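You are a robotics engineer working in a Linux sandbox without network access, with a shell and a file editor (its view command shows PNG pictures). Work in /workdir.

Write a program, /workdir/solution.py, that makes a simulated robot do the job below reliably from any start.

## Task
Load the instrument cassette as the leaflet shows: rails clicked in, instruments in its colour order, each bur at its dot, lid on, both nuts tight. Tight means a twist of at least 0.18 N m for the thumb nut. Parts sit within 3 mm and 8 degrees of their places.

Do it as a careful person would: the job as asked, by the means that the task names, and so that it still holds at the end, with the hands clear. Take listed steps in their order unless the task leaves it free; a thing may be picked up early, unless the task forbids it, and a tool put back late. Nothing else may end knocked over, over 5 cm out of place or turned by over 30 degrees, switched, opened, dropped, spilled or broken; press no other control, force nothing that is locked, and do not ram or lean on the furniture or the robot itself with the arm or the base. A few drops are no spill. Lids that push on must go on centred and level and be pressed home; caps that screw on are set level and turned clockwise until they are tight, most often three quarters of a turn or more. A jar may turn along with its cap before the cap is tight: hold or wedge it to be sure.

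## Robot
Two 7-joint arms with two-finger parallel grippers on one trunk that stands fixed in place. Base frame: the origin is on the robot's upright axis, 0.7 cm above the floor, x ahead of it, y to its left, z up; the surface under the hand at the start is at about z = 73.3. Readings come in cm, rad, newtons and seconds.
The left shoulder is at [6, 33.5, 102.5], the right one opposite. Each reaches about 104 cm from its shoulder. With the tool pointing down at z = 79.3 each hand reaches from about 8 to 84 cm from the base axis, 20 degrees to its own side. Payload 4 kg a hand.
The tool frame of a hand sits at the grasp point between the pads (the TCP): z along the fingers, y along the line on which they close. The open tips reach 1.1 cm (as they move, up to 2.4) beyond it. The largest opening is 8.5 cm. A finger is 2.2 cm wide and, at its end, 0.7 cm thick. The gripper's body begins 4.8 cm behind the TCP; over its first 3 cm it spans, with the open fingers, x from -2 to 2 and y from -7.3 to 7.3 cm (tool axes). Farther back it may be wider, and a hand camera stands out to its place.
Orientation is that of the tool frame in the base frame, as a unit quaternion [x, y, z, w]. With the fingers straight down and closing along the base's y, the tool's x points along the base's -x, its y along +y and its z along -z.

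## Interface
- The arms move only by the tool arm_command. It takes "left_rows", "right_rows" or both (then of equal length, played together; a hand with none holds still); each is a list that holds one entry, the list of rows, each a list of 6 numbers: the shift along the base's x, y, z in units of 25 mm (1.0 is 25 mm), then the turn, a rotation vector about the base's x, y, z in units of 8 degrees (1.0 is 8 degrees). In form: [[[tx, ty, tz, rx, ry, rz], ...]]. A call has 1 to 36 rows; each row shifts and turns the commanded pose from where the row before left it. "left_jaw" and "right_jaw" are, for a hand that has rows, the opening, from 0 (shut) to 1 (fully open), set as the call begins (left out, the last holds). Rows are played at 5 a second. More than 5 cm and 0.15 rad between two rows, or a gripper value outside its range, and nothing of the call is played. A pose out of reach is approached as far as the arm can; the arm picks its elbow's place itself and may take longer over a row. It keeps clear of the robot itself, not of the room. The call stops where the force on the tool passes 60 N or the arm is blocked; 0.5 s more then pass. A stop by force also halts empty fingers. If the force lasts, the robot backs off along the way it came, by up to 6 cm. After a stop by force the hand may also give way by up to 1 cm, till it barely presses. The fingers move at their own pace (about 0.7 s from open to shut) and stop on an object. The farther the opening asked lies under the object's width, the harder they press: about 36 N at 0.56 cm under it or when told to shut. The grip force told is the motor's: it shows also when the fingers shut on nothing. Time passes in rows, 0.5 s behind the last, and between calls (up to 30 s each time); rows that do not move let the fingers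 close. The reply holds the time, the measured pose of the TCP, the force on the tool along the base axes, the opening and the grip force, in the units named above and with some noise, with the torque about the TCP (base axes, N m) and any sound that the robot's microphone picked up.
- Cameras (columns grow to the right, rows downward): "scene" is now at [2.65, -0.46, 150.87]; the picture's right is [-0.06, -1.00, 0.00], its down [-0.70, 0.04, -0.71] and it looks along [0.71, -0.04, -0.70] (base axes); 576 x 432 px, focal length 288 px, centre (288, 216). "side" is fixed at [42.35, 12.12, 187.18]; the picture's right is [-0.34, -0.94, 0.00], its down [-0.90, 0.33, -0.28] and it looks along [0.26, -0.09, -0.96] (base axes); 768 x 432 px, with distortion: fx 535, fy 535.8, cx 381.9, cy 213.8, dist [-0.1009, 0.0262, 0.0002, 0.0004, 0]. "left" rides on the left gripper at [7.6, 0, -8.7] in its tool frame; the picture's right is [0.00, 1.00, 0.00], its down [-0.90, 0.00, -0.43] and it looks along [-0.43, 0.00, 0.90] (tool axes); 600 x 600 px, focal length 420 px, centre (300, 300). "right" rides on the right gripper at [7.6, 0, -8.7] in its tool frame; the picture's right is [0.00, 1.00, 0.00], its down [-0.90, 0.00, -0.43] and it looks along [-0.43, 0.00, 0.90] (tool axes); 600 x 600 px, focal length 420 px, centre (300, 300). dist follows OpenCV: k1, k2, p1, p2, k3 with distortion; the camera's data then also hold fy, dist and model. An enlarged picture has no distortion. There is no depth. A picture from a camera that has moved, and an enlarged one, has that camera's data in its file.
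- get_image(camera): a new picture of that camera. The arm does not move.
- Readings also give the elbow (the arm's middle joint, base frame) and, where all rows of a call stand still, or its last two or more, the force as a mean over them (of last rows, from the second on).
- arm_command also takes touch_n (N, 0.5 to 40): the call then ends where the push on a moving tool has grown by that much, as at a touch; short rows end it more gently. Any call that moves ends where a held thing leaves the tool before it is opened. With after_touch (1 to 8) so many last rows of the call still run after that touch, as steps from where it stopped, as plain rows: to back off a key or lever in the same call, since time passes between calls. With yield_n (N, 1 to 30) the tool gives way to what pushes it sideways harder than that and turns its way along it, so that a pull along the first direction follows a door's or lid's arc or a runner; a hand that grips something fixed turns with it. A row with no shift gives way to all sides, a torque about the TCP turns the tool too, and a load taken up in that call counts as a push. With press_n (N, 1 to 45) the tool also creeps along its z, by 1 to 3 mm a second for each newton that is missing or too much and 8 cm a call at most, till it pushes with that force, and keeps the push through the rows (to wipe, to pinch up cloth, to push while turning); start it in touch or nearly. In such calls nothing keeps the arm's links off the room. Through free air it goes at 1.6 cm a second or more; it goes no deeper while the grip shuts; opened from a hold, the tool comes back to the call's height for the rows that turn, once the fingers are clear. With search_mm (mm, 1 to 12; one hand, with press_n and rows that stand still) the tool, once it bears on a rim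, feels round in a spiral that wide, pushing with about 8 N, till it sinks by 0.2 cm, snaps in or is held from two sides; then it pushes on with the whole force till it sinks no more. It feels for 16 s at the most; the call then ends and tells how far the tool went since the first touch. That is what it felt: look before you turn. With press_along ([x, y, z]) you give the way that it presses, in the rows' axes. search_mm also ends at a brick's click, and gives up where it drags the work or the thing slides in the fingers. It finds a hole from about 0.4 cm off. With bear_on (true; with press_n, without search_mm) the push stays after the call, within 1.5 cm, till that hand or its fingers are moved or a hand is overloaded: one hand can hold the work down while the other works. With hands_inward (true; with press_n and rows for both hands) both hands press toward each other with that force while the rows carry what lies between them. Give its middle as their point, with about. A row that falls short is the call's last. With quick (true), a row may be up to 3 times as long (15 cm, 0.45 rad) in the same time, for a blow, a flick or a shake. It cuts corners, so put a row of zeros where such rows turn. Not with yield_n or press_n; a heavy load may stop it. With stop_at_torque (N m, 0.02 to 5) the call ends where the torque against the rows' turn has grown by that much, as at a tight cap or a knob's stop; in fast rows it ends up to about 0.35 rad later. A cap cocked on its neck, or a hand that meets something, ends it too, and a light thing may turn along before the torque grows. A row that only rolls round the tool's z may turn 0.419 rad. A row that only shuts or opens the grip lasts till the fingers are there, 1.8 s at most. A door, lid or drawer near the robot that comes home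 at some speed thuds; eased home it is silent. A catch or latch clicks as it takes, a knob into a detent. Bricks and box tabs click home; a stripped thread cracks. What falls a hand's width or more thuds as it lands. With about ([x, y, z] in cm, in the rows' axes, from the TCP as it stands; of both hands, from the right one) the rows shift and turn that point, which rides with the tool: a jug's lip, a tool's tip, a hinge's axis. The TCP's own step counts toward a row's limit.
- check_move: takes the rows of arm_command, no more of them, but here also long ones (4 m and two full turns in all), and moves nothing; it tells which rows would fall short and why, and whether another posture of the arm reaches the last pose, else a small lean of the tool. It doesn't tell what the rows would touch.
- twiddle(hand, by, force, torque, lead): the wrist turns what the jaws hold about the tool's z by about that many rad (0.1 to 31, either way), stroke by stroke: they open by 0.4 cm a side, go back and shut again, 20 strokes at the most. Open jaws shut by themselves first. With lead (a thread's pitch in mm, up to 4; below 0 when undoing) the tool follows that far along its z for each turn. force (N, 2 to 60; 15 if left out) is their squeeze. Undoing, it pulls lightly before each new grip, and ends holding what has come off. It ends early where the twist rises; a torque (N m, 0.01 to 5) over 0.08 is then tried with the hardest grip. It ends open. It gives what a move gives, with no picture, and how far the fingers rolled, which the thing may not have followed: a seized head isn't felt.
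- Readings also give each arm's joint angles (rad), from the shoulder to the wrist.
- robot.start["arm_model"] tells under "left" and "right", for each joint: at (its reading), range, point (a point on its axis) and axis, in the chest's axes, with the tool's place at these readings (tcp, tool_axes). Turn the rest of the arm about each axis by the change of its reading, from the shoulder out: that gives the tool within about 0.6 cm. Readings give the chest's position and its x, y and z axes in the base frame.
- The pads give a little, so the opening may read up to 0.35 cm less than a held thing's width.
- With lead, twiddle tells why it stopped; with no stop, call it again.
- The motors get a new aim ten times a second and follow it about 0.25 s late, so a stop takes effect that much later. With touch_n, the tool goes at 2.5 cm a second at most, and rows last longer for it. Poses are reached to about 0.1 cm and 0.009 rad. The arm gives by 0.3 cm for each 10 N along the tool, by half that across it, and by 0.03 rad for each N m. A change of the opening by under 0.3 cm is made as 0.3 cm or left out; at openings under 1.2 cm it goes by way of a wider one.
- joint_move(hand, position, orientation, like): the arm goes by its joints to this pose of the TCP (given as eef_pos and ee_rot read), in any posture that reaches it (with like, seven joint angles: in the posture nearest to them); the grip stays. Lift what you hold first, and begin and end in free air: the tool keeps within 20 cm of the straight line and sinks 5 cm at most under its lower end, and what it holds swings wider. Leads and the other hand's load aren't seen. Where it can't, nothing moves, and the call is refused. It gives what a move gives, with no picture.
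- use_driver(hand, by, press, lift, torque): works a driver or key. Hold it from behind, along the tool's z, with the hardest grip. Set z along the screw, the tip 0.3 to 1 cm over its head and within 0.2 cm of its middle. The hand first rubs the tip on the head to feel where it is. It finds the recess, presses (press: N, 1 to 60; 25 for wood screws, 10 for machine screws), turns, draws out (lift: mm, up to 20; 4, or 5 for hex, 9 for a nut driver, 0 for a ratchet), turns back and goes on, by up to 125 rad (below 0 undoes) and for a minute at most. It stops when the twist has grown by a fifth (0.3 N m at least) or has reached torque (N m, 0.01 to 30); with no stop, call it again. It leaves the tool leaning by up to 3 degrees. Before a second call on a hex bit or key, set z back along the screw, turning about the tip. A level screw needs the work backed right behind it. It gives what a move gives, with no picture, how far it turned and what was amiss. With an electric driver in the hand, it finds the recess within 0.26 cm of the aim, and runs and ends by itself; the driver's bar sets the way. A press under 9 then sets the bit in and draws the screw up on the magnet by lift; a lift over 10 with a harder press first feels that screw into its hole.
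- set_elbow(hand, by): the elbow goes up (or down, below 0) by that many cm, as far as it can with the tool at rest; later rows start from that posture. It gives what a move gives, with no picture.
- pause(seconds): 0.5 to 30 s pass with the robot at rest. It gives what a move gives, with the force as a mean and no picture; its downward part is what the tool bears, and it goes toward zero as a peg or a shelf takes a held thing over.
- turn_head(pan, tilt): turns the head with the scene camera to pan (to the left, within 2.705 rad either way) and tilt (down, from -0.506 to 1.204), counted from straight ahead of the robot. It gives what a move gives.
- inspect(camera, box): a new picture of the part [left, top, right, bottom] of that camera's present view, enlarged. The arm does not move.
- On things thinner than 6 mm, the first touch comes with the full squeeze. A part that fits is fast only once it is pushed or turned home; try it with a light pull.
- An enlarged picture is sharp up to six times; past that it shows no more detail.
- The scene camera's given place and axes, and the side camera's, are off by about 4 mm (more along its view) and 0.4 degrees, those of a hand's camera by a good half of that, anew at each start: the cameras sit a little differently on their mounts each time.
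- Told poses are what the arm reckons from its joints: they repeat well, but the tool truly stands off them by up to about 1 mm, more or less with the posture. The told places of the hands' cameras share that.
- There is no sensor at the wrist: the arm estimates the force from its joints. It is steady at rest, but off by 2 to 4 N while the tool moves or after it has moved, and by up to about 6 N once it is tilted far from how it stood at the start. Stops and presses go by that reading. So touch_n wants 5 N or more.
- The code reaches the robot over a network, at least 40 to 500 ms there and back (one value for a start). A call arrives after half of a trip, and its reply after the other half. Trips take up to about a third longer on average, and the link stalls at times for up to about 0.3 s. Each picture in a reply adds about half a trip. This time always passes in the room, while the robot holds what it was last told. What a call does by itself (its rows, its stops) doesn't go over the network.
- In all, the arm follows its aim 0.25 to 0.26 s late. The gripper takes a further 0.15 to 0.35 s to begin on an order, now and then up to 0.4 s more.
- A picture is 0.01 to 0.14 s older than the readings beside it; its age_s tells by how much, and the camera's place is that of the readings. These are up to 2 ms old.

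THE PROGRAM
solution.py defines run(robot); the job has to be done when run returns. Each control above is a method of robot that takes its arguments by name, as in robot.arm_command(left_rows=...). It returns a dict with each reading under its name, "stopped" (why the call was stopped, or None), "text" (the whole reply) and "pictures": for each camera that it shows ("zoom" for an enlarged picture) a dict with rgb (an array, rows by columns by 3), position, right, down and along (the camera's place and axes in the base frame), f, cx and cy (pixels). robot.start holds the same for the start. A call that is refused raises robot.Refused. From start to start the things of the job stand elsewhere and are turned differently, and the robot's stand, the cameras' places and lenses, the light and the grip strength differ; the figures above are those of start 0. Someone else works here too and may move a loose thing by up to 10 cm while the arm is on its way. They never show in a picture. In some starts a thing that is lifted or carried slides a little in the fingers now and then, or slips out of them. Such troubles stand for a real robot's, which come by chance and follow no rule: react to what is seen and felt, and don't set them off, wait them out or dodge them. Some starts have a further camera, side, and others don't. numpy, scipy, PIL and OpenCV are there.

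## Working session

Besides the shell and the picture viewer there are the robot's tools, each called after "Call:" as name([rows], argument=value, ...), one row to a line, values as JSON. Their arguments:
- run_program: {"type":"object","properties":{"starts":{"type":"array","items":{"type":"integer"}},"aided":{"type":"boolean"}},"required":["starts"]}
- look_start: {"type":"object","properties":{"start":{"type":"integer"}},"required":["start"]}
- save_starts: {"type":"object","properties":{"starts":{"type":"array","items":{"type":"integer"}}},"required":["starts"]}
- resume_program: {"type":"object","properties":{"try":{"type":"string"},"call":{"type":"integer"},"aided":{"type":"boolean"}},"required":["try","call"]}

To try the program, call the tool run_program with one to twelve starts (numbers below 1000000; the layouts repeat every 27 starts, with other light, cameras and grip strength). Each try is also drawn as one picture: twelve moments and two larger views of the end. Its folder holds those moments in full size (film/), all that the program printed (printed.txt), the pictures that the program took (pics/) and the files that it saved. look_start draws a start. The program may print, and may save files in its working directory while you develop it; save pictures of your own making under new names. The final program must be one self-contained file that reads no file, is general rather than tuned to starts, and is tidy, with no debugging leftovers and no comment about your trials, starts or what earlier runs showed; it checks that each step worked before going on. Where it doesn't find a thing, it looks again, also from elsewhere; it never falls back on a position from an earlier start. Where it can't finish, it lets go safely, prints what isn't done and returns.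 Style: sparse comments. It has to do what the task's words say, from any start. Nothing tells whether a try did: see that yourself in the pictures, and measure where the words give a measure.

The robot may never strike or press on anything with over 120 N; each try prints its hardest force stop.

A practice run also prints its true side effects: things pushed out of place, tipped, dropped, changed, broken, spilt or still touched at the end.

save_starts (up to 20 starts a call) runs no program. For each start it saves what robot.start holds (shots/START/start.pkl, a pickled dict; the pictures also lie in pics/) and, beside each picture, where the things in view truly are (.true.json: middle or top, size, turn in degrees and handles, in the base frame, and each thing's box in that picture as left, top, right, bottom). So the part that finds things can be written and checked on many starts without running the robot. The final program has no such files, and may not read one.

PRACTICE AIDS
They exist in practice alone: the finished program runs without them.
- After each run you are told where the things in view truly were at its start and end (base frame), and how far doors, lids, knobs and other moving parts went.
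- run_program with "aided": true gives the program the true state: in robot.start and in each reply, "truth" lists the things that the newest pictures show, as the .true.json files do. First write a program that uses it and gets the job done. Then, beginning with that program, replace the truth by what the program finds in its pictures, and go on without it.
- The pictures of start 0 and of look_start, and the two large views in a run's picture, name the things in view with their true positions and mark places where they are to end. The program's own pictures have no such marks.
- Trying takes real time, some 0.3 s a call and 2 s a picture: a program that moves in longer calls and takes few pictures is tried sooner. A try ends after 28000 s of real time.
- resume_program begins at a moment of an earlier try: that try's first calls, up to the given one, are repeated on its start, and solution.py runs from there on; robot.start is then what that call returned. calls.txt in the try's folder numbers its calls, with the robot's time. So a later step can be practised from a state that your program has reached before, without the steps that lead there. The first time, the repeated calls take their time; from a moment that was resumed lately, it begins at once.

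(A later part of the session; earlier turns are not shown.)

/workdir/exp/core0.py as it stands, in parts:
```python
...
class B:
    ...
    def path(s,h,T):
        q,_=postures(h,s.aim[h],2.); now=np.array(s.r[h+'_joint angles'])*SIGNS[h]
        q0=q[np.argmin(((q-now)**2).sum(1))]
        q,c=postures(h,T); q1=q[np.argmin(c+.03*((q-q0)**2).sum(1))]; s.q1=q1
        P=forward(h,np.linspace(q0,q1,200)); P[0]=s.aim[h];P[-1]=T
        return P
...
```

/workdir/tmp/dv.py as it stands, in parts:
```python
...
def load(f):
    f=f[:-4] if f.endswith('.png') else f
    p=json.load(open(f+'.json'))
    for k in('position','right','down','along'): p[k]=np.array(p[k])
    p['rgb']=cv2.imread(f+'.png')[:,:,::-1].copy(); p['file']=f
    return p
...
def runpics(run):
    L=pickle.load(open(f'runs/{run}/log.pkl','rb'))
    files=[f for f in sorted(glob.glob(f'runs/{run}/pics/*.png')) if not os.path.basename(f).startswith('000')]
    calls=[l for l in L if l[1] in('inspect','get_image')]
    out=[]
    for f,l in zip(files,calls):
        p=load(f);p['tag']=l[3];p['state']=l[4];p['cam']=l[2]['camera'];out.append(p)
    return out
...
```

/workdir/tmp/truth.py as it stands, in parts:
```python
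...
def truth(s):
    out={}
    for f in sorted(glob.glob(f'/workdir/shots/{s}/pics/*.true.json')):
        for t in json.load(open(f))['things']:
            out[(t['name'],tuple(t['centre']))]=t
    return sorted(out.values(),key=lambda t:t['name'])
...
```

```bash
cd /workdir && cat tmp/dv.py && cat tmp/truth.py && cat tmp/mont.py && ls shots/0 shots/0/pics && python3 -c "
import json
d=json.load(open('shots/0/pics/000_scene.true.json'))
print(json.dumps(d)[:3500])"
```

```text
import sys,json,glob,pickle,os,numpy as np,cv2
from scipy.spatial.transform import Rotation as Rot
from scipy.spatial import cKDTree
from scipy.optimize import least_squares
sys.path.insert(0,'/workdir/tmp')
from mont import mont
np.set_printoptions(precision=3,suppress=True,linewidth=170)
def load(f):
    f=f[:-4] if f.endswith('.png') else f
    p=json.load(open(f+'.json'))
    for k in('position','right','down','along'): p[k]=np.array(p[k])
    p['rgb']=cv2.imread(f+'.png')[:,:,::-1].copy(); p['file']=f
    return p
def Tm(R=np.eye(3),t=(0,0,0)):
    T=np.eye(4);T[:3,:3]=R;T[:3,3]=t;return T
def camT(p): return Tm(Rot.from_matrix(np.c_[p['right'],p['down'],p['along']]).as_matrix(),p['position'])
def K(p): return np.array([[p['f'],0,p['cx']-.5],[0,p['f'],p['cy']-.5],[0,0,1]])
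def v2T(v): return Tm(Rot.from_rotvec(v[3:]).as_matrix(),v[:3])
def T2v(T): return np.r_[T[:3,3],Rot.from_matrix(T[:3,:3]).as_rotvec(degrees=True)]
def prj(p,Tco,X):
    Y=np.asarray(X,float)@Tco[:3,:3].T+Tco[:3,3]; Y=Y@K(p).T; return Y[...,:2]/Y[...,2:]
def unprj(p,Tco,uv,z):
    Ti=np.linalg.inv(Tco); d=np.c_[uv,np.ones(len(uv))]@np.linalg.inv(K(p)).T@Ti[:3,:3].T
    return Ti[:3,3]+d*((z-Ti[2,3])/d[:,2:])
def dots(p,scale):
    g=np.log(p['rgb'].astype(np.float32).mean(2)+8); g=cv2.GaussianBlur(g,(0,0),max(.6,scale*.02))
    k=int(scale*.5)|1
    bh=cv2.morphologyEx(g,cv2.MORPH_BLACKHAT,cv2.getStructuringElement(cv2.MORPH_ELLIPSE,(k,k)))
    mx=cv2.dilate(bh,np.ones((k,k),np.uint8))
    m=(bh>.5*mx)&(bh>.12)
    n,lab,st,c=cv2.connectedComponentsWithStats(m.astype(np.uint8))
    a=st[:,4]/scale**2
    ok=(a>.015)&(a<.15)&(st[:,4]>.6*st[:,2]*st[:,3])&(np.maximum(st[:,2],st[:,3])<2*np.minimum(st[:,2],st[:,3]))
    return c[ok]
def grid(nx,ny,z,pitch=.8): return np.array([[(i-(nx-1)/2)*pitch,(j-(ny-1)/2)*pitch,z] for i in range(nx) for j in range(ny)])
def gridpose(p,W,G,search=1.2):
    T=np.linalg.inv(camT(p))@W; z=G[0,2]
    c=dots(p,p['f']/T[2,3]); X=unprj(p,T,c,z)
    ph=np.angle(np.exp(2j*np.pi*(X[:,:2]-G[0,:2])/.8).mean(0))/2/np.pi*.8
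    tr=cKDTree(G[:,:2]);best=None
    n=int(search/.8)
    for i in range(-n,n+1):
        for j in range(-n,n+1):
            o=ph+[i*.8,j*.8]; d,k=tr.query(X[:,:2]-o); s=(d<.3).sum()-.1*np.hypot(*o)
            if best is None or s>best[0]: best=(s,o)
    T=T@Tm(t=[*best[1],0])
    for th in(.3,.15,.06,.04):
        d,k=tr.query(unprj(p,T,c,z)[:,:2]); ok=d<th
        r=least_squares(lambda v:(prj(p,T@v2T(v),G[k[ok]])-c[ok]).ravel(),np.zeros(6),loss='soft_l1',f_scale=.3)
        T=T@v2T(r.x)
    return T,ok.sum(),np.sqrt(np.mean(r.fun**2))
def Wz(a,t): return Tm(Rot.from_euler('z',a,degrees=True).as_matrix(),t)
def handeye(P,Ts,W):
    def res(v):
        out=[]
        for p,T in zip(P,Ts):
            T=T.copy();T[:3,3]*=1+v[12]
            e=T2v(np.linalg.inv(W@v2T(v[6:12]))@camT(p)@v2T(v[:6])@T); out.append(e*[1,1,1,.5,.5,.5])
        return np.r_[np.ravel(out),v[12]*1000]
    r=least_squares(res,np.zeros(13))
    return v2T(r.x[:6]),W@v2T(r.x[6:12]),r.x[12],r.fun[:-1].reshape(-1,6)
def rect(p,T,z,x0,x1,y0,y1,s,ticks=1):
    H=K(p)@np.c_[T[:3,0],T[:3,1],T[:3,3]+z*T[:3,2]]@np.array([[0,-1/s,x1],[-1/s,0,y1],[0,0,1]])
    im=cv2.warpPerspective(p['rgb'],H,(int((y1-y0)*s),int((x1-x0)*s)),flags=cv2.WARP_INVERSE_MAP|cv2.INTER_CUBIC)[:,:,::-1].copy()
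    if ticks:
        o=im.copy()
        for x in np.arange(np.ceil(x0/ticks)*ticks,x1,ticks): cv2.line(o,(0,round((x1-x)*s)),(9999,round((x1-x)*s)),(0,0,255),1)
        for y in np.arange(np.ceil(y0/ticks)*ticks,y1,ticks): cv2.line(o,(round((y1-y)*s),0),(round((y1-y)*s),9999),(0,0,255),1)
        im=cv2.addWeighted(im,.7,o,.3,0)
        for x in np.arange(np.ceil(x0/ticks)*ticks,x1,ticks): cv2.putText(im,f'{x:g}',(0,round((x1-x)*s)),0,.4,(0,0,255))
        for y in np.arange(np.ceil(y0/ticks)*ticks,y1,ticks): cv2.putText(im,f'{y:g}',(round((y1-y)*s),10),0,.4,(0,0,255))
    return im
from scipy import ndimage as ndi
def section(PT,ax,lo,hi,z0,z1,others,s=100,sig=1.2,chan=None,top=8):
    a=np.arange(lo,hi,1/s); z=np.arange(z1,z0,-1/s); A,Z=np.meshgrid(a,z); acc=0;cnt=0
    for p,T in PT:
        g=np.log(p['rgb'].astype(np.float32)+10); v=0;w=0
        for o in others:
            X=np.stack([A,A*0+o,Z] if ax==0 else [A*0+o,A,Z],-1)
            uv=prj(p,T,X).astype(np.float32)
            ok=((uv>1)&(uv<598)).all(-1)
            v=v+cv2.remap(g,uv,None,cv2.INTER_CUBIC)*ok.all(); w+=ok.all()
        if w<2: continue
        v=v/w
        m=np.sqrt(sum(ndi.gaussian_gradient_magnitude(v[...,c],sig)**2 for c in range(3)))
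        acc=acc+np.sqrt(m);cnt+=1
    acc/=cnt
    pk=np.argwhere((acc==ndi.maximum_filter(acc,9)));pk=sorted(pk,key=lambda q:-acc[q[0],q[1]])[:top]
    print(ax,cnt,sorted((round(float(a[j]),2),round(float(z[i]),2)) for i,j in pk))
    im=cv2.cvtColor((255*(acc/acc.max())**2).astype(np.uint8),cv2.COLOR_GRAY2BGR)
    for t in np.arange(np.ceil(lo*2)/2,hi,.5): x=round((t-lo)*s);cv2.line(im,(x,0),(x,8),(0,0,255));cv2.putText(im,f'{t:g}',(x,18),0,.35,(0,255,255))
    for t in np.arange(np.ceil(z0*2)/2,z1,.5): y=round((z1-t)*s);cv2.line(im,(0,y),(8,y),(0,0,255));cv2.putText(im,f'{t:g}',(8,y),0,.35,(0,255,255))
    return im
def runpics(run):
    L=pickle.load(open(f'runs/{run}/log.pkl','rb'))
    files=[f for f in sorted(glob.glob(f'runs/{run}/pics/*.png')) if not os.path.basename(f).startswith('000')]
    calls=[l for l in L if l[1] in('inspect','get_image')]
    out=[]
    for f,l in zip(files,calls):
        p=load(f);p['tag']=l[3];p['state']=l[4];p['cam']=l[2]['camera'];out.append(p)
    return out
def tool(st,h): return Tm(Rot.from_quat(st[h+'_ee_rot']).as_matrix(),st[h+'_eef_pos'])
def stack(rows,out='tmp/m.png'):
    rows=[np.hstack([cv2.copyMakeBorder(i,0,max(len(j) for j in r)-len(i),0,3,0) for i in r]) for r in rows]
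    cv2.imwrite(out,np.vstack([cv2.copyMakeBorder(i,0,3,0,max(j.shape[1] for j in rows)-i.shape[1],0) for i in rows]))
import json,glob,sys
def truth(s):
    out={}
    for f in sorted(glob.glob(f'/workdir/shots/{s}/pics/*.true.json')):
        for t in json.load(open(f))['things']:
            out[(t['name'],tuple(t['centre']))]=t
    return sorted(out.values(),key=lambda t:t['name'])
if __name__=='__main__':
    for s in range(29):
        T=truth(s)
        def f(n): return ' '.join(f"{t['centre']}y{t['yaw']:.0f}t{t['tilt']}".replace(' ','') for t in T if t['name']==n)
        print(s,len(T),'cas',f('instrument cassette'),'lid',f('cassette lid'),'blk',f('bur block'),'rail',f('silicone rail'))
    from collections import Counter
    c=Counter((t['name'],tuple(t['size'])) for s in range(27) for t in truth(s))
    for k,v in sorted(c.items()): print(k,v)
import sys,cv2,numpy as np,os
def mont(files,out,cols=2,size=None,label=True):
    ims=[]
    for f in files:
        im=cv2.imread(f) if isinstance(f,str) else f
        if size: im=cv2.resize(im,None,fx=size/im.shape[1],fy=size/im.shape[1],interpolation=cv2.INTER_AREA if size<im.shape[1] else cv2.INTER_CUBIC)
        if label and isinstance(f,str): cv2.putText(im,os.path.basename(f)[:-4],(4,14),0,0.45,(0,0,255),1)
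        ims.append(im)
    H=max(i.shape[0] for i in ims);W=max(i.shape[1] for i in ims)
    rows=-(-len(ims)//cols)
    g=np.zeros((H*rows,W*cols,3),np.uint8)
    for k,i in enumerate(ims): g[k//cols*H:k//cols*H+i.shape[0],k%cols*W:k%cols*W+i.shape[1]]=i
    cv2.imwrite(out,g)
if __name__=='__main__':
    mont(sys.argv[4:],sys.argv[1],int(sys.argv[2]),int(sys.argv[3]))
shots/0:
pics
start.pkl

shots/0/pics:
000_left.json
000_left.png
000_left.true.json
000_right.json
000_right.png
000_right.true.json
000_scene.json
000_scene.png
000_scene.true.json
000_side.json
000_side.png
000_side.true.json
{"time_s": 0.0, "things": [{"name": "instrument cassette", "centre": [67.0, 2.4, 75.1], "size": [26.6, 16.0, 3.6], "yaw": -99.0, "tilt": 0, "foot_top_z": [73.3, 76.9], "box": [231, 225, 309, 268]}, {"name": "tapered bur", "centre": [76.6, -24.4, 74.6], "size": [1.0, 1.0, 3.5], "yaw": 36.0, "tilt": 93, "foot_top_z": [74.0, 75.3]}, {"name": "diamond bur", "centre": [77.2, -46.1, 73.8], "size": [1.0, 1.0, 3.5], "yaw": 73.0, "tilt": 90, "foot_top_z": [73.3, 74.4]}, {"name": "ceramic bur", "centre": [75.1, -36.7, 74.5], "size": [1.0, 1.0, 3.5], "yaw": -53.0, "tilt": 83, "foot_top_z": [73.7, 75.3]}, {"name": "coarse sanding bur", "centre": [79.4, -27.2, 75.9], "size": [1.3, 1.3, 3.6], "yaw": -97.0, "tilt": 0, "foot_top_z": [74.1, 77.7]}, {"name": "fine sanding bur", "centre": [80.5, -18.8, 75.9], "size": [1.1, 1.1, 3.5], "yaw": -97.0, "tilt": 0, "foot_top_z": [74.1, 77.6]}, {"name": "polishing bur", "centre": [76.1, -30.8, 74.6], "size": [1.0, 1.0, 3.6], "yaw": -137.0, "tilt": 90, "foot_top_z": [74.1, 75.2]}, {"name": "bur block", "centre": [62.7, -40.6, 74.9], "size": [13.4, 2.2, 1.5], "yaw": -158.0, "tilt": 0, "foot_top_z": [74.1, 75.6], "box": [382, 233, 414, 265]}, {"name": "blunt probe",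 "centre": [65.5, -24.0, 75.3], "size": [17.2, 1.0, 1.0], "yaw": -97.0, "tilt": 0, "foot_top_z": [74.8, 75.8], "box": [322, 241, 369, 246]}, {"name": "small curette", "centre": [73.4, -25.0, 75.3], "size": [17.2, 1.0, 1.0], "yaw": -97.0, "tilt": 0, "foot_top_z": [74.8, 75.8], "box": [322, 225, 369, 229]}, {"name": "groove file", "centre": [57.6, -23.0, 75.3], "size": [17.2, 1.0, 1.0], "yaw": -97.0, "tilt": 0, "foot_top_z": [74.8, 75.8], "box": [322, 260, 376, 265]}, {"name": "edge lifter", "centre": [69.5, -24.5, 75.3], "size": [17.2, 1.0, 1.0], "yaw": -97.0, "tilt": 0, "foot_top_z": [74.8, 75.8], "box": [322, 233, 371, 237]}, {"name": "packing spatula", "centre": [61.5, -23.5, 75.3], "size": [17.2, 1.0, 1.0], "yaw": -97.0, "tilt": 0, "foot_top_z": [74.8, 75.8], "box": [322, 251, 374, 255]}, {"name": "cassette lid", "centre": [78.6, 34.8, 76.7], "size": [26.6, 16.0, 5.1], "yaw": -97.0, "tilt": 0, "foot_top_z": [74.1, 79.2], "box": [145, 207, 218, 243]}, {"name": "silicone rail", "centre": [63.2, 40.3, 75.0], "size": [1.2, 11.4, 1.8], "yaw": -7.0, "tilt": 0, "foot_top_z": [74.1, 75.9], "box": [136, 254, 173, 262]}, {"name": "silicone rail", "centre": [68.0, 39.7, 75.0], "size": [1.2, 11.4, 1.8], "yaw": -7.0, "tilt": 0, "foot_top_z": [74.1, 75.9], "box": [143, 243, 178, 250]}]}
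```

View /workdir/start0/pics/000_side.png

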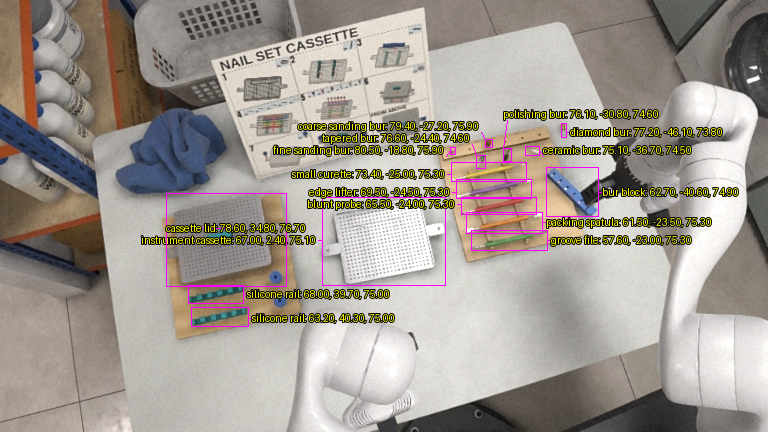

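```bash
cd /workdir && python3 tmp/truth.py | cut -c1-260 | head -50; ls runs/007_start9/pics | grep png | tr '\n' ' ' | cut -c1-1500
```

```text
0 16 cas [67.0,2.4,75.1]y-99t0 lid [78.6,34.8,76.7]y-97t0 blk [62.7,-40.6,74.9]y-158t0 rail [63.2,40.3,75.0]y-7t0 [68.0,39.7,75.0]y-7t0
1 16 cas [61.2,10.3,75.1]y-78t0 lid [70.8,40.4,76.6]y-93t0 blk [62.3,-38.6,74.7]y148t9 rail [55.0,44.6,75.0]y-3t0 [59.8,44.4,75.0]y-3t0
2 16 cas [53.9,2.6,75.4]y-88t0 lid [67.0,33.5,76.9]y-90t0 blk [61.3,-44.7,75.1]y38t9 rail [46.6,38.6,74.8]y-179t93 [55.8,36.9,75.3]y0t0
3 16 cas [57.2,-2.7,76.6]y-101t0 lid [69.3,28.1,78.2]y-89t0 blk [57.1,-48.4,76.4]y9t0 rail [53.2,31.3,76.5]y1t0 [56.3,33.7,76.2]y-6t90
4 16 cas [60.2,-3.0,76.6]y-88t0 lid [71.2,28.8,78.1]y-103t0 blk [60.2,-48.3,76.2]y127t7 rail [54.1,36.2,76.2]y94t90 [61.1,34.7,76.5]y-13t0
5 16 cas [62.8,-0.3,75.5]y-110t0 lid [73.6,30.3,77.0]y-98t0 blk [58.1,-41.9,75.2]y-10t0 rail [52.4,34.2,74.8]y172t91 [63.0,35.3,75.4]y-8t0
6 16 cas [56.8,16.4,74.8]y-62t0 lid [62.9,48.0,76.4]y-85t0 blk [59.0,-28.5,74.6]y3t0 rail [41.7,55.0,74.2]y147t90 [51.5,50.6,74.7]y5t0
7 16 cas [64.0,6.9,76.3]y-102t0 lid [78.6,39.2,77.9]y-93t0 blk [65.5,-39.8,76.1]y-14t0 rail [55.7,49.8,75.1]y162t90 [65.6,47.3,75.9]y-167t90
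8 16 cas [53.4,-8.6,76.1]y-105t0 lid [67.6,22.0,77.7]y-95t0 blk [56.5,-53.0,75.8]y142t9 rail [43.6,36.1,74.9]y-16t90 [56.8,26.4,76.0]y-5t0
9 16 cas [53.7,-4.6,75.5]y-92t0 lid [67.1,25.3,77.1]y-94t0 blk [57.5,-46.2,75.3]y-2t0 rail [48.6,34.9,75.0]y-146t90 [56.2,29.5,75.4]y-4t0
10 16 cas [68.5,6.5,75.3]y-96t0 lid [76.9,35.4,76.8]y-95t0 blk [67.9,-42.0,74.9]y-98t6 rail [57.3,41.3,74.7]y175t91 [66.1,39.8,75.2]y-5t0
11 16 cas [59.4,6.5,75.0]y-71t0 lid [71.2,37.3,76.5]y-90t0 blk [62.3,-37.3,74.7]y0t0 rail [50.8,44.9,74.3]y180t96 [60.0,40.9,74.9]y0t0
12 16 cas [57.1,-4.3,76.8]y-79t0 lid [65.7,26.9,78.3]y-92t0 blk [60.8,-49.6,76.4]y32t9 rail [49.0,33.7,76.4]y-154t90 [54.6,30.8,76.7]y-2t0
13 16 cas [58.6,3.2,76.6]y-113t0 lid [66.1,35.5,78.1]y-89t0 blk [66.9,-40.2,76.3]y6t0 rail [46.2,36.9,76.0]y-179t89 [54.8,38.7,76.5]y1t0
14 16 cas [64.1,-8.6,76.7]y-92t0 lid [76.8,23.2,78.2]y-95t0 blk [68.4,-53.6,76.2]y-169t14 rail [54.8,28.6,75.5]y-1t90 [65.9,27.6,76.6]y-5t0
15 16 cas [64.3,3.9,75.5]y-98t0 lid [76.2,31.8,77.1]y-99t0 blk [59.2,-40.5,75.3]y-6t0 rail [60.9,37.7,75.4]y-9t0 [65.6,36.9,75.4]y-9t0
16 16 cas [57.3,7.1,76.7]y-92t0 lid [67.3,38.7,78.3]y-92t0 blk [62.4,-35.7,76.5]y3t0 rail [46.4,49.0,76.0]y178t86 [55.5,46.4,76.3]y1t90
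17 16 cas [58.2,6.7,75.6]y-84t0 lid [67.0,36.1,77.2]y-84t0 blk [66.8,-40.0,75.4]y-152t0 rail [42.9,40.3,74.4]y16t90 [55.5,38.4,75.5]y6t0
18 16 cas [54.4,13.7,76.6]y-79t0 lid [65.0,47.7,78.2]y-87t0 blk [62.8,-28.6,76.4]y35t0 rail [40.7,56.2,75.4]y-160t90 [53.6,50.5,76.5]y3t0
19 16 cas [63.6,-7.3,75.4]y-91t0 lid [75.1,29.0,77.0]y-91t0 blk [69.3,-51.3,75.2]y-171t0 rail [54.3,35.8,74.8]y179t96 [64.0,32.8,75.3]y-1t0
20 16 cas [57.1,6.3,76.1]y-90t0 lid [66.6,40.3,77.6]y-95t0 blk [62.4,-35.9,75.8]y104t6 rail [45.0,50.7,75.3]y175t87 [54.7,51.3,75.7]y19t90
21 16 cas [58.9,-2.7,75.2]y-93t0 lid [66.8,30.9,76.8]y-90t0 blk [58.0,-45.7,75.0]y0t0 rail [49.0,37.1,74.8]y-176t90 [55.6,34.4,75.1]y0t0
22 16 cas [56.5,8.2,76.5]y-97t0 lid [66.6,42.1,78.0]y-87t0 blk [64.9,-38.1,76.0]y-160t12 rail [43.3,50.5,75.7]y-140t90 [52.4,51.3,76.1]y1t90
23 16 cas [60.1,-0.7,75.7]y-90t0 lid [68.9,38.9,77.2]y-89t0 blk [65.6,-39.8,75.4]y2t0 rail [45.2,46.4,74.5]y42t90 [54.7,43.8,75.3]y11t90
24 16 cas [63.1,11.4,75.3]y-93t0 lid [74.0,40.7,76.9]y-102t0 blk [59.5,-32.3,75.1]y-6t0 rail [57.7,53.2,74.9]y165t90 [63.7,46.4,75.2]y-12t0
25 16 cas [65.2,1.0,76.2]y-80t0 lid [72.8,31.5,77.7]y-90t0 blk [65.4,-43.0,75.9]y-1t0 rail [52.0,35.2,75.0]y5t90 [61.6,34.9,76.1]y0t0
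26 16 cas [58.5,-3.4,76.3]y-93t0 lid [73.1,27.8,77.8]y-101t0 blk [59.7,-43.4,76.0]y-4t0 rail [56.7,40.0,75.9]y177t90 [63.1,38.5,75.9]y157t90
27 16 cas [67.0,2.4,76.8]y-99t0 lid [78.6,34.8,78.3]y-97t0 blk [62.7,-40.6,76.5]y-158t0 rail [63.2,40.3,76.7]y-7t0 [68.0,39.7,76.7]y-7t0
28 16 cas [61.2,10.3,76.3]y-78t0 lid [70.8,40.4,77.9]y-93t0 blk [62.3,-38.6,75.9]y148t9 rail [55.0,44.6,76.2]y-3t0 [59.8,44.4,76.2]y-3t0
('blunt probe', (17.2, 1.0, 1.0)) 27
('bur block', (13.4, 2.2, 1.5)) 27
('cassette lid', (26.6, 16.0, 5.1)) 27
('ceramic bur', (1.0, 1.0, 3.5)) 27
('coarse sanding bur', (1.3, 1.3, 3.6)) 27
('diamond bur', (1.0, 1.0, 3.5)) 27
('edge lifter', (17.2, 1.0, 1.0)) 27
('fine sanding bur', (1.1, 1.1, 3.5)) 27
('groove file', (17.2, 1.0, 1.0)) 27
('instrument cassette', (26.6, 16.0, 3.6)) 27
('packing spatula', (17.2, 1.0, 1.0)) 27
('polishing bur', (1.0, 1.0, 3.6)) 27
('silicone rail', (1.2, 11.4, 1.8)) 54
('small curette', (17.2, 1.0, 1.0)) 27
('tapered bur', (1.0, 1.0, 3.5)) 27
000_left.png 000_right.png 000_scene.png 000_side.png 003_scene.png 005_right.png 008_right.png 011_right.png 013_right.png 016_zoom.png 017_zoom.png 019_zoom.png 020_zoom.png 021_zoom.png 023_zoom.png 025_zoom.png 026_zoom.png 027_zoom.png 028_zoom.png 031_zoom.png 032_zoom.png 033_zoom.png 034_zoom.png 037_zoom.png 038_zoom.png 039_zoom.png 040_zoom.png 043_zoom.png 044_zoom.png 045_zoom.png 046_zoom.png 048_zoom.png 049_zoom.png 050_zoom.png 052_zoom.png 054_zoom.png 055_zoom.png 058_zoom.png 059_zoom.png 119_zoom.png 125_zoom.png 131_zoom.png 137_zoom.png 
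```

```bash
cd /workdir && python3 - <<E
import sys;sys.path.insert(0,'tmp')
from dv import *
P=runpics('007_start9')
print([(os.path.basename(p['file']),p['tag']) for p in P])
E
```

```text
[('003_scene', 'full'), ('005_right', 'cal'), ('008_right', 'cal'), ('011_right', 'cal'), ('013_right', 'cal'), ('016_zoom', 'finger'), ('017_zoom', 'finger'), ('019_zoom', 'board'), ('020_zoom', 'block'), ('021_zoom', 'instr'), ('023_zoom', 'instr'), ('025_zoom', 'board'), ('026_zoom', 'block'), ('027_zoom', 'instr'), ('028_zoom', 'instr'), ('031_zoom', 'board'), ('032_zoom', 'block'), ('033_zoom', 'instr'), ('034_zoom', 'instr'), ('037_zoom', 'board'), ('038_zoom', 'block'), ('039_zoom', 'instr'), ('040_zoom', 'instr'), ('043_zoom', 'tapered bur'), ('044_zoom', 'coarse sanding bur'), ('045_zoom', 'fine sanding bur'), ('046_zoom', 'polishing bur'), ('048_zoom', 'tapered bur'), ('049_zoom', 'coarse sanding bur'), ('050_zoom', 'fine sanding bur'), ('052_zoom', 'polishing bur'), ('054_zoom', 'diamond bur'), ('055_zoom', 'ceramic bur'), ('058_zoom', 'diamond bur'), ('059_zoom', 'ceramic bur'), ('119_zoom', 'touch'), ('125_zoom', 'touch'), ('131_zoom', 'touch'), ('137_zoom', 'touch')]
```

```bash
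cd /workdir && P=runs/007_start9/pics; python3 tmp/mont.py tmp/m.png 3 500 $P/003_scene.png $P/005_right.png $P/019_zoom.png $P/025_zoom.png $P/026_zoom.png $P/043_zoom.png $P/044_zoom.png $P/054_zoom.png $P/016_zoom.png; python3 - <<E
import sys;sys.path.insert(0,'tmp')
from truth import truth
import numpy as np
for s in range(27):
    T=truth(s)
    z=[t for t in T if t['name']=='instrument cassette'][0]['foot_top_z'][0]
    print(s,' '.join(f"{t['name'][:3]}({t['centre'][0]:.0f},{t['centre'][1]:.0f},{t['centre'][2]-z:.1f})t{t['tilt']}" for t in T if t['name'].endswith(' bur')))
E
```

```text
0 cer(75,-37,1.2)t83 coa(79,-27,2.6)t0 dia(77,-46,0.5)t90 fin(80,-19,2.6)t0 pol(76,-31,1.3)t90 tap(77,-24,1.3)t93
1 cer(78,-28,0.3)t83 coa(74,-22,2.6)t0 dia(74,-35,2.5)t0 fin(74,-14,2.5)t0 pol(74,-27,2.6)t0 tap(72,-18,1.3)t93
2 cer(70,-35,1.1)t83 coa(71,-28,1.4)t90 dia(72,-42,1.3)t90 fin(73,-20,2.5)t0 pol(76,-32,1.3)t90 tap(77,-21,0.5)t93
3 cer(68,-47,1.2)t83 coa(70,-34,1.5)t90 dia(73,-51,2.5)t90 fin(69,-27,1.4)t90 pol(68,-41,1.3)t90 tap(75,-30,0.7)t101
4 cer(68,-39,1.1)t83 coa(69,-30,1.4)t90 dia(75,-43,0.5)t90 fin(72,-24,2.5)t0 pol(71,-37,2.6)t0 tap(74,-27,1.3)t93
5 cer(75,-40,1.2)t83 coa(71,-32,1.4)t90 dia(72,-44,2.5)t0 fin(72,-23,1.3)t90 pol(72,-37,1.3)t90 tap(72,-27,1.3)t93
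6 cer(70,-23,1.2)t83 coa(70,-15,1.5)t90 dia(82,-29,0.5)t90 fin(75,-6,0.9)t102 pol(73,-20,2.6)t0 tap(70,-10,1.3)t93
7 cer(79,-34,2.6)t0 coa(76,-21,1.5)t90 dia(79,-42,0.5)t90 fin(81,-13,0.6)t90 pol(80,-30,2.6)t0 tap(80,-22,2.6)t0
8 cer(72,-46,2.6)t0 coa(74,-39,1.5)t90 dia(69,-47,1.3)t90 fin(75,-30,1.4)t90 pol(72,-42,2.6)t0 tap(70,-33,1.3)t93
9 cer(66,-44,1.2)t83 coa(72,-34,2.6)t0 dia(74,-50,1.3)t90 fin(70,-25,1.4)t90 pol(67,-34,1.3)t90 tap(69,-28,1.3)t93
10 cer(75,-37,1.1)t83 coa(79,-26,2.6)t0 dia(82,-39,0.5)t90 fin(80,-16,2.5)t90 pol(76,-28,1.3)t90 tap(80,-22,2.5)t0
11 cer(79,-33,1.1)t83 coa(77,-25,2.5)t0 dia(72,-35,1.3)t90 fin(77,-17,2.5)t0 pol(74,-30,1.3)t90 tap(74,-22,1.3)t93
12 cer(72,-42,1.1)t83 coa(73,-34,2.7)t0 dia(79,-49,0.5)t90 fin(77,-27,0.5)t90 pol(70,-39,1.3)t90 tap(71,-28,1.3)t93
13 cer(86,-36,0.3)t83 coa(76,-22,1.4)t90 dia(79,-39,1.3)t90 fin(77,-21,1.3)t90 pol(88,-27,0.5)t90 tap(76,-24,1.3)t93
14 cer(76,-47,1.1)t83 coa(89,-42,0.6)t90 dia(90,-56,0.5)t90 fin(78,-24,0.5)t90 pol(77,-44,1.3)t90 tap(81,-33,2.5)t0
15 cer(74,-38,2.6)t0 coa(75,-30,2.6)t0 dia(78,-43,0.5)t90 fin(80,-22,0.6)t90 pol(76,-36,1.3)t90 tap(73,-27,1.3)t93
16 cer(75,-32,1.2)t83 coa(76,-23,2.6)t0 dia(81,-35,0.5)t90 fin(75,-11,0.8)t101 pol(80,-26,0.5)t90 tap(79,-19,0.5)t93
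17 cer(76,-36,1.2)t83 coa(82,-24,1.5)t90 dia(79,-41,0.8)t102 fin(78,-13,0.6)t90 pol(78,-32,1.3)t90 tap(77,-23,1.3)t93
18 cer(77,-21,2.6)t0 coa(81,-13,0.7)t90 dia(71,-23,1.3)t90 fin(70,-2,1.4)t90 pol(73,-18,1.3)t90 tap(73,-10,1.3)t93
19 cer(79,-43,1.2)t83 coa(81,-33,2.7)t90 dia(78,-49,1.3)t90 fin(86,-28,0.6)t90 pol(77,-38,1.3)t90 tap(78,-30,1.4)t93
20 cer(72,-26,1.1)t83 coa(76,-22,0.8)t99 dia(73,-36,0.5)t90 fin(70,-13,1.3)t90 pol(74,-24,2.5)t0 tap(73,-16,2.5)t0
21 cer(67,-44,1.2)t83 coa(80,-34,0.7)t90 dia(70,-48,1.3)t90 fin(66,-24,1.4)t90 pol(70,-38,1.3)t90 tap(72,-29,2.6)t0
22 cer(76,-32,1.1)t83 coa(76,-23,1.4)t90 dia(78,-37,1.3)t90 fin(76,-15,1.3)t90 pol(77,-27,1.3)t90 tap(79,-17,2.5)t0
23 cer(80,-35,2.5)t0 coa(77,-28,1.4)t90 dia(79,-41,2.5)t4 fin(80,-13,0.5)t90 pol(76,-32,1.3)t90 tap(79,-23,2.5)t0
24 cer(72,-30,1.2)t83 coa(78,-23,0.9)t100 dia(71,-40,0.5)t90 fin(78,-12,1.4)t90 pol(71,-27,1.3)t90 tap(76,-17,2.6)t0
25 cer(78,-41,1.2)t83 coa(78,-31,1.4)t90 dia(75,-46,1.3)t90 fin(78,-23,1.3)t90 pol(80,-35,2.6)t0 tap(80,-27,2.5)t0
26 cer(68,-41,1.1)t83 coa(75,-32,2.6)t0 dia(77,-45,0.8)t102 fin(76,-24,2.5)t0 pol(71,-38,1.3)t90 tap(73,-26,1.6)t111
```

View /workdir/tmp/m.png

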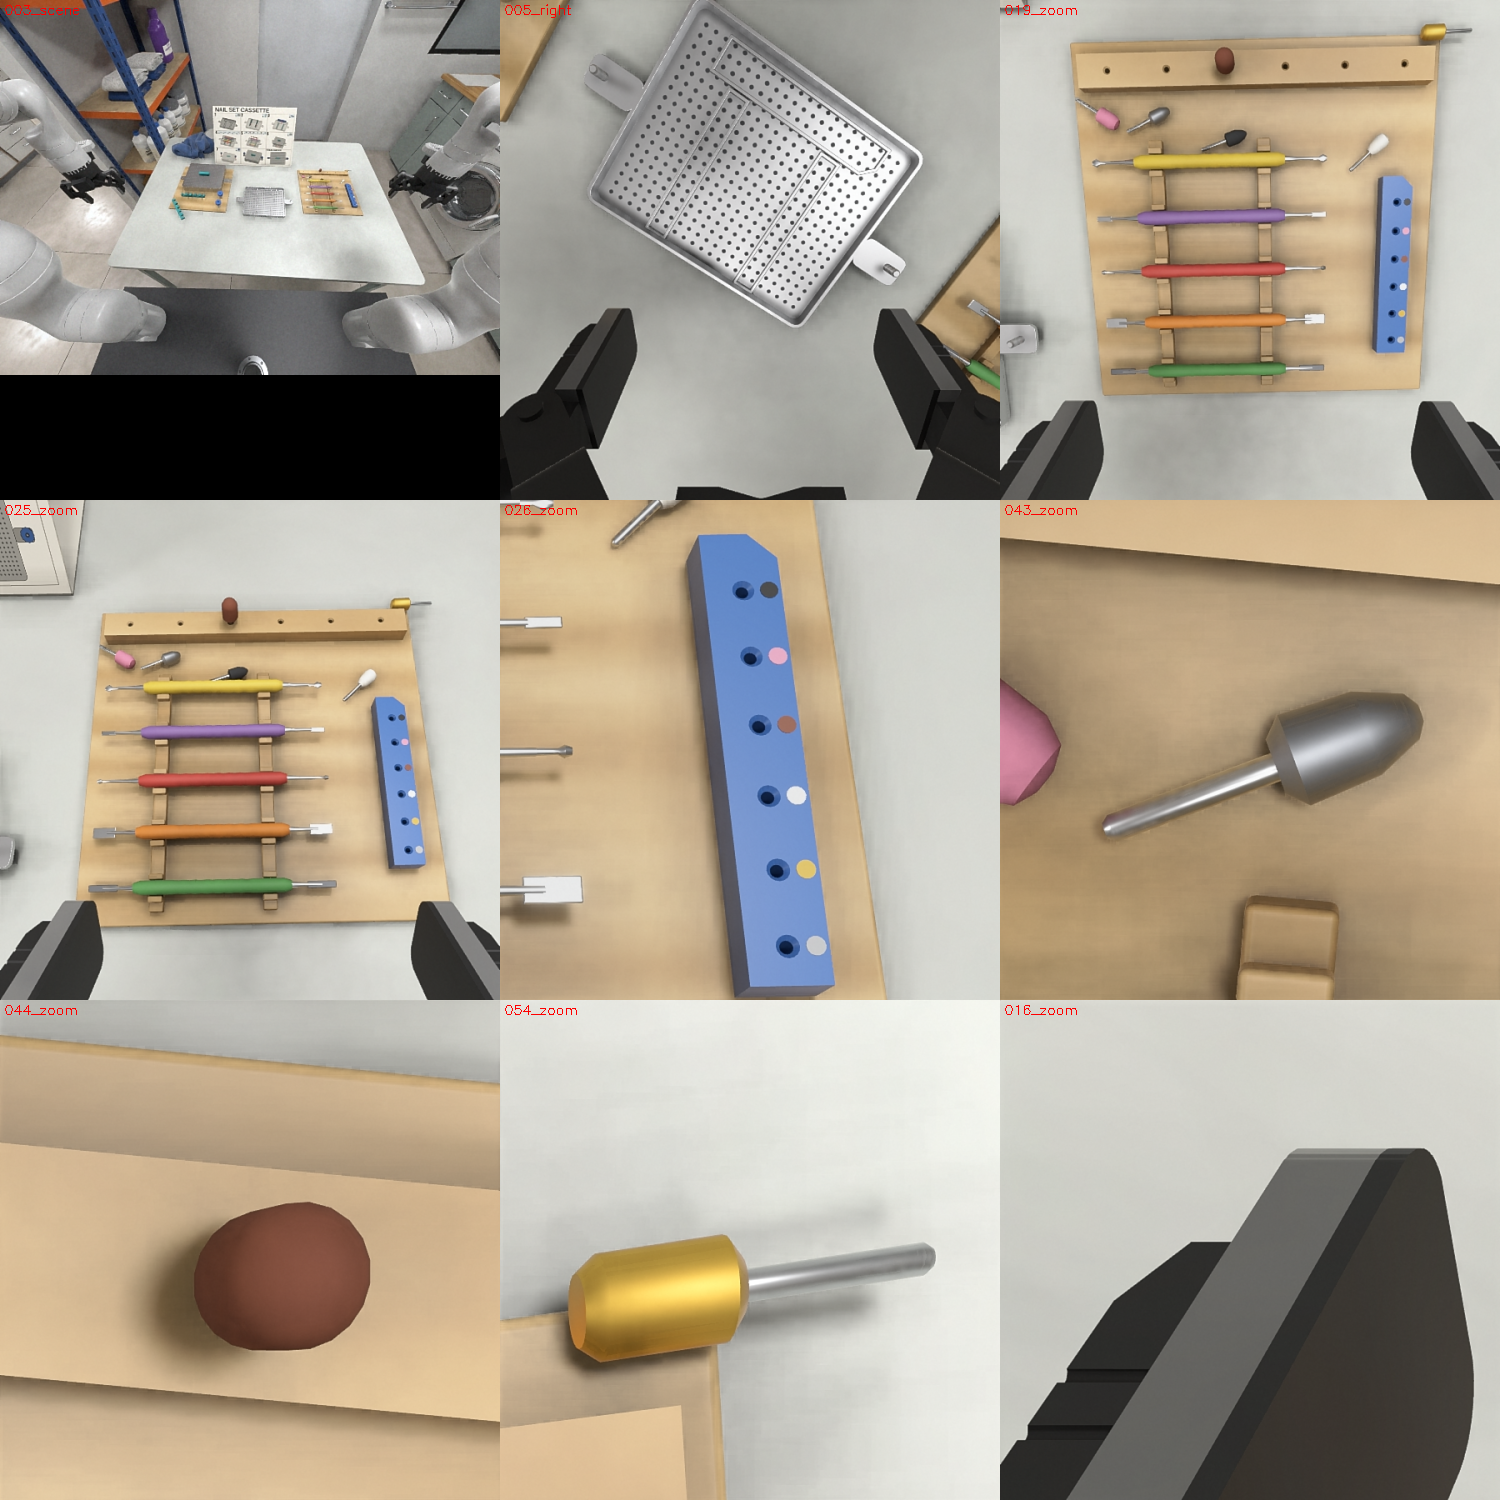

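```bash
cd /workdir && python3 - <<E
import pickle,numpy as np
for s in (0,3,9,14):
    d=pickle.load(open(f'shots/{s}/start.pkl','rb'))
    print(s,[k for k in d],d['chest position'],d['head pan, tilt'],list(d['pictures']))
print(d['text'][:200]); print({k:v for k,v in d['pictures']['left'].items() if k!='rgb'})
E
python3 tmp/mont.py tmp/m.png 3 520 shots/{3,6,7,14,18,22}/pics/000_scene.png; ls runs/004_start1/pics runs/006_start2/pics | grep png | tr '\n' ' ' | cut -c1-1400
```

```text
0 ['stopped', 'text', 'time', 'left_eef_pos', 'left_ee_rot', 'left_contact_force', 'left_ft_torque', 'left_gripper_width', 'left_grip_force', 'left_joint angles', 'left_elbow', 'right_eef_pos', 'right_ee_rot', 'right_contact_force', 'right_ft_torque', 'right_gripper_width', 'right_grip_force', 'right_joint angles', 'right_elbow', 'chest position', 'chest axes', 'head pan, tilt', 'pictures', 'arm_model'] [-0.01, 0.0, 102.46] [-0.056, 0.777] ['scene', 'right', 'left', 'side']
3 ['stopped', 'text', 'time', 'left_eef_pos', 'left_ee_rot', 'left_contact_force', 'left_ft_torque', 'left_gripper_width', 'left_grip_force', 'left_joint angles', 'left_elbow', 'right_eef_pos', 'right_ee_rot', 'right_contact_force', 'right_ft_torque', 'right_gripper_width', 'right_grip_force', 'right_joint angles', 'right_elbow', 'chest position', 'chest axes', 'head pan, tilt', 'pictures', 'arm_model'] [-0.01, 0.02, 102.48] [-0.101, 0.895] ['scene', 'right', 'left', 'side']
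9 ['stopped', 'text', 'time', 'left_eef_pos', 'left_ee_rot', 'left_contact_force', 'left_ft_torque', 'left_gripper_width', 'left_grip_force', 'left_joint angles', 'left_elbow', 'right_eef_pos', 'right_ee_rot', 'right_contact_force', 'right_ft_torque', 'right_gripper_width', 'right_grip_force', 'right_joint angles', 'right_elbow', 'chest position', 'chest axes', 'head pan, tilt', 'pictures', 'arm_model'] [-0.03, -0.01, 102.48] [0.019, 0.904] ['scene', 'right', 'left', 'side']
14 ['stopped', 'text', 'time', 'left_eef_pos', 'left_ee_rot', 'left_contact_force', 'left_ft_torque', 'left_gripper_width', 'left_grip_force', 'left_joint angles', 'left_elbow', 'right_eef_pos', 'right_ee_rot', 'right_contact_force', 'right_ft_torque', 'right_gripper_width', 'right_grip_force', 'right_joint angles', 'right_elbow', 'chest position', 'chest axes', 'head pan, tilt', 'pictures', 'arm_model'] [-0.01, -0.01, 102.47] [-0.141, 0.838] ['scene', 'right', 'left', 'side']
time: 0.0
left_eef_pos: [37.38, 4.13, 106.15]
left_ee_rot: [0.0, 1.0, 0.0, 0.0]
left_contact_force: [0.0, 0.0, 0.0]
left_ft_torque: [0.0, 0.0, 0.0]
left_gripper_width: 8.51
left_grip_force: 0.1
left_j
{'position': array([ 29.8 ,   4.19, 114.92]), 'right': array([-0.0018,  1.    , -0.0013]), 'down': array([0.9026, 0.0022, 0.4304]), 'along': array([ 4.304e-01, -5.000e-04, -9.026e-01]), 'f': 420.1, 'cx': 300.0, 'cy': 300.0, 'age_s': 0.04}
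000_left.png 000_right.png 000_scene.png 000_side.png 002_zoom.png 003_zoom.png 004_zoom.png 000_left.png 000_right.png 000_scene.png 000_side.png 007_zoom.png 008_zoom.png 009_zoom.png 010_zoom.png 013_right.png 017_right.png 020_right.png 024_right.png 027_right.png 031_right.png 034_right.png 037_right.png 040_right.png 043_right.png 046_right.png 049_right.png 052_right.png 056_zoom.png 058_zoom.png 061_zoom.png 062_zoom.png 063_zoom.png 064_zoom.png 065_zoom.png 068_left.png 072_left.png 074_left.png 079_left.png 081_left.png 086_left.png 088_left.png 091_left.png 094_left.png 097_left.png 100_left.png 102_left.png 107_zoom.png 109_zoom.png 111_zoom.png 116_zoom.png 118_zoom.png 120_zoom.png 122_zoom.png 125_zoom.png 126_left.png 130_left.png 132_zoom.png 135_zoom.png 137_zoom.png 139_zoom.png 141_zoom.png 142_zoom.png 
```

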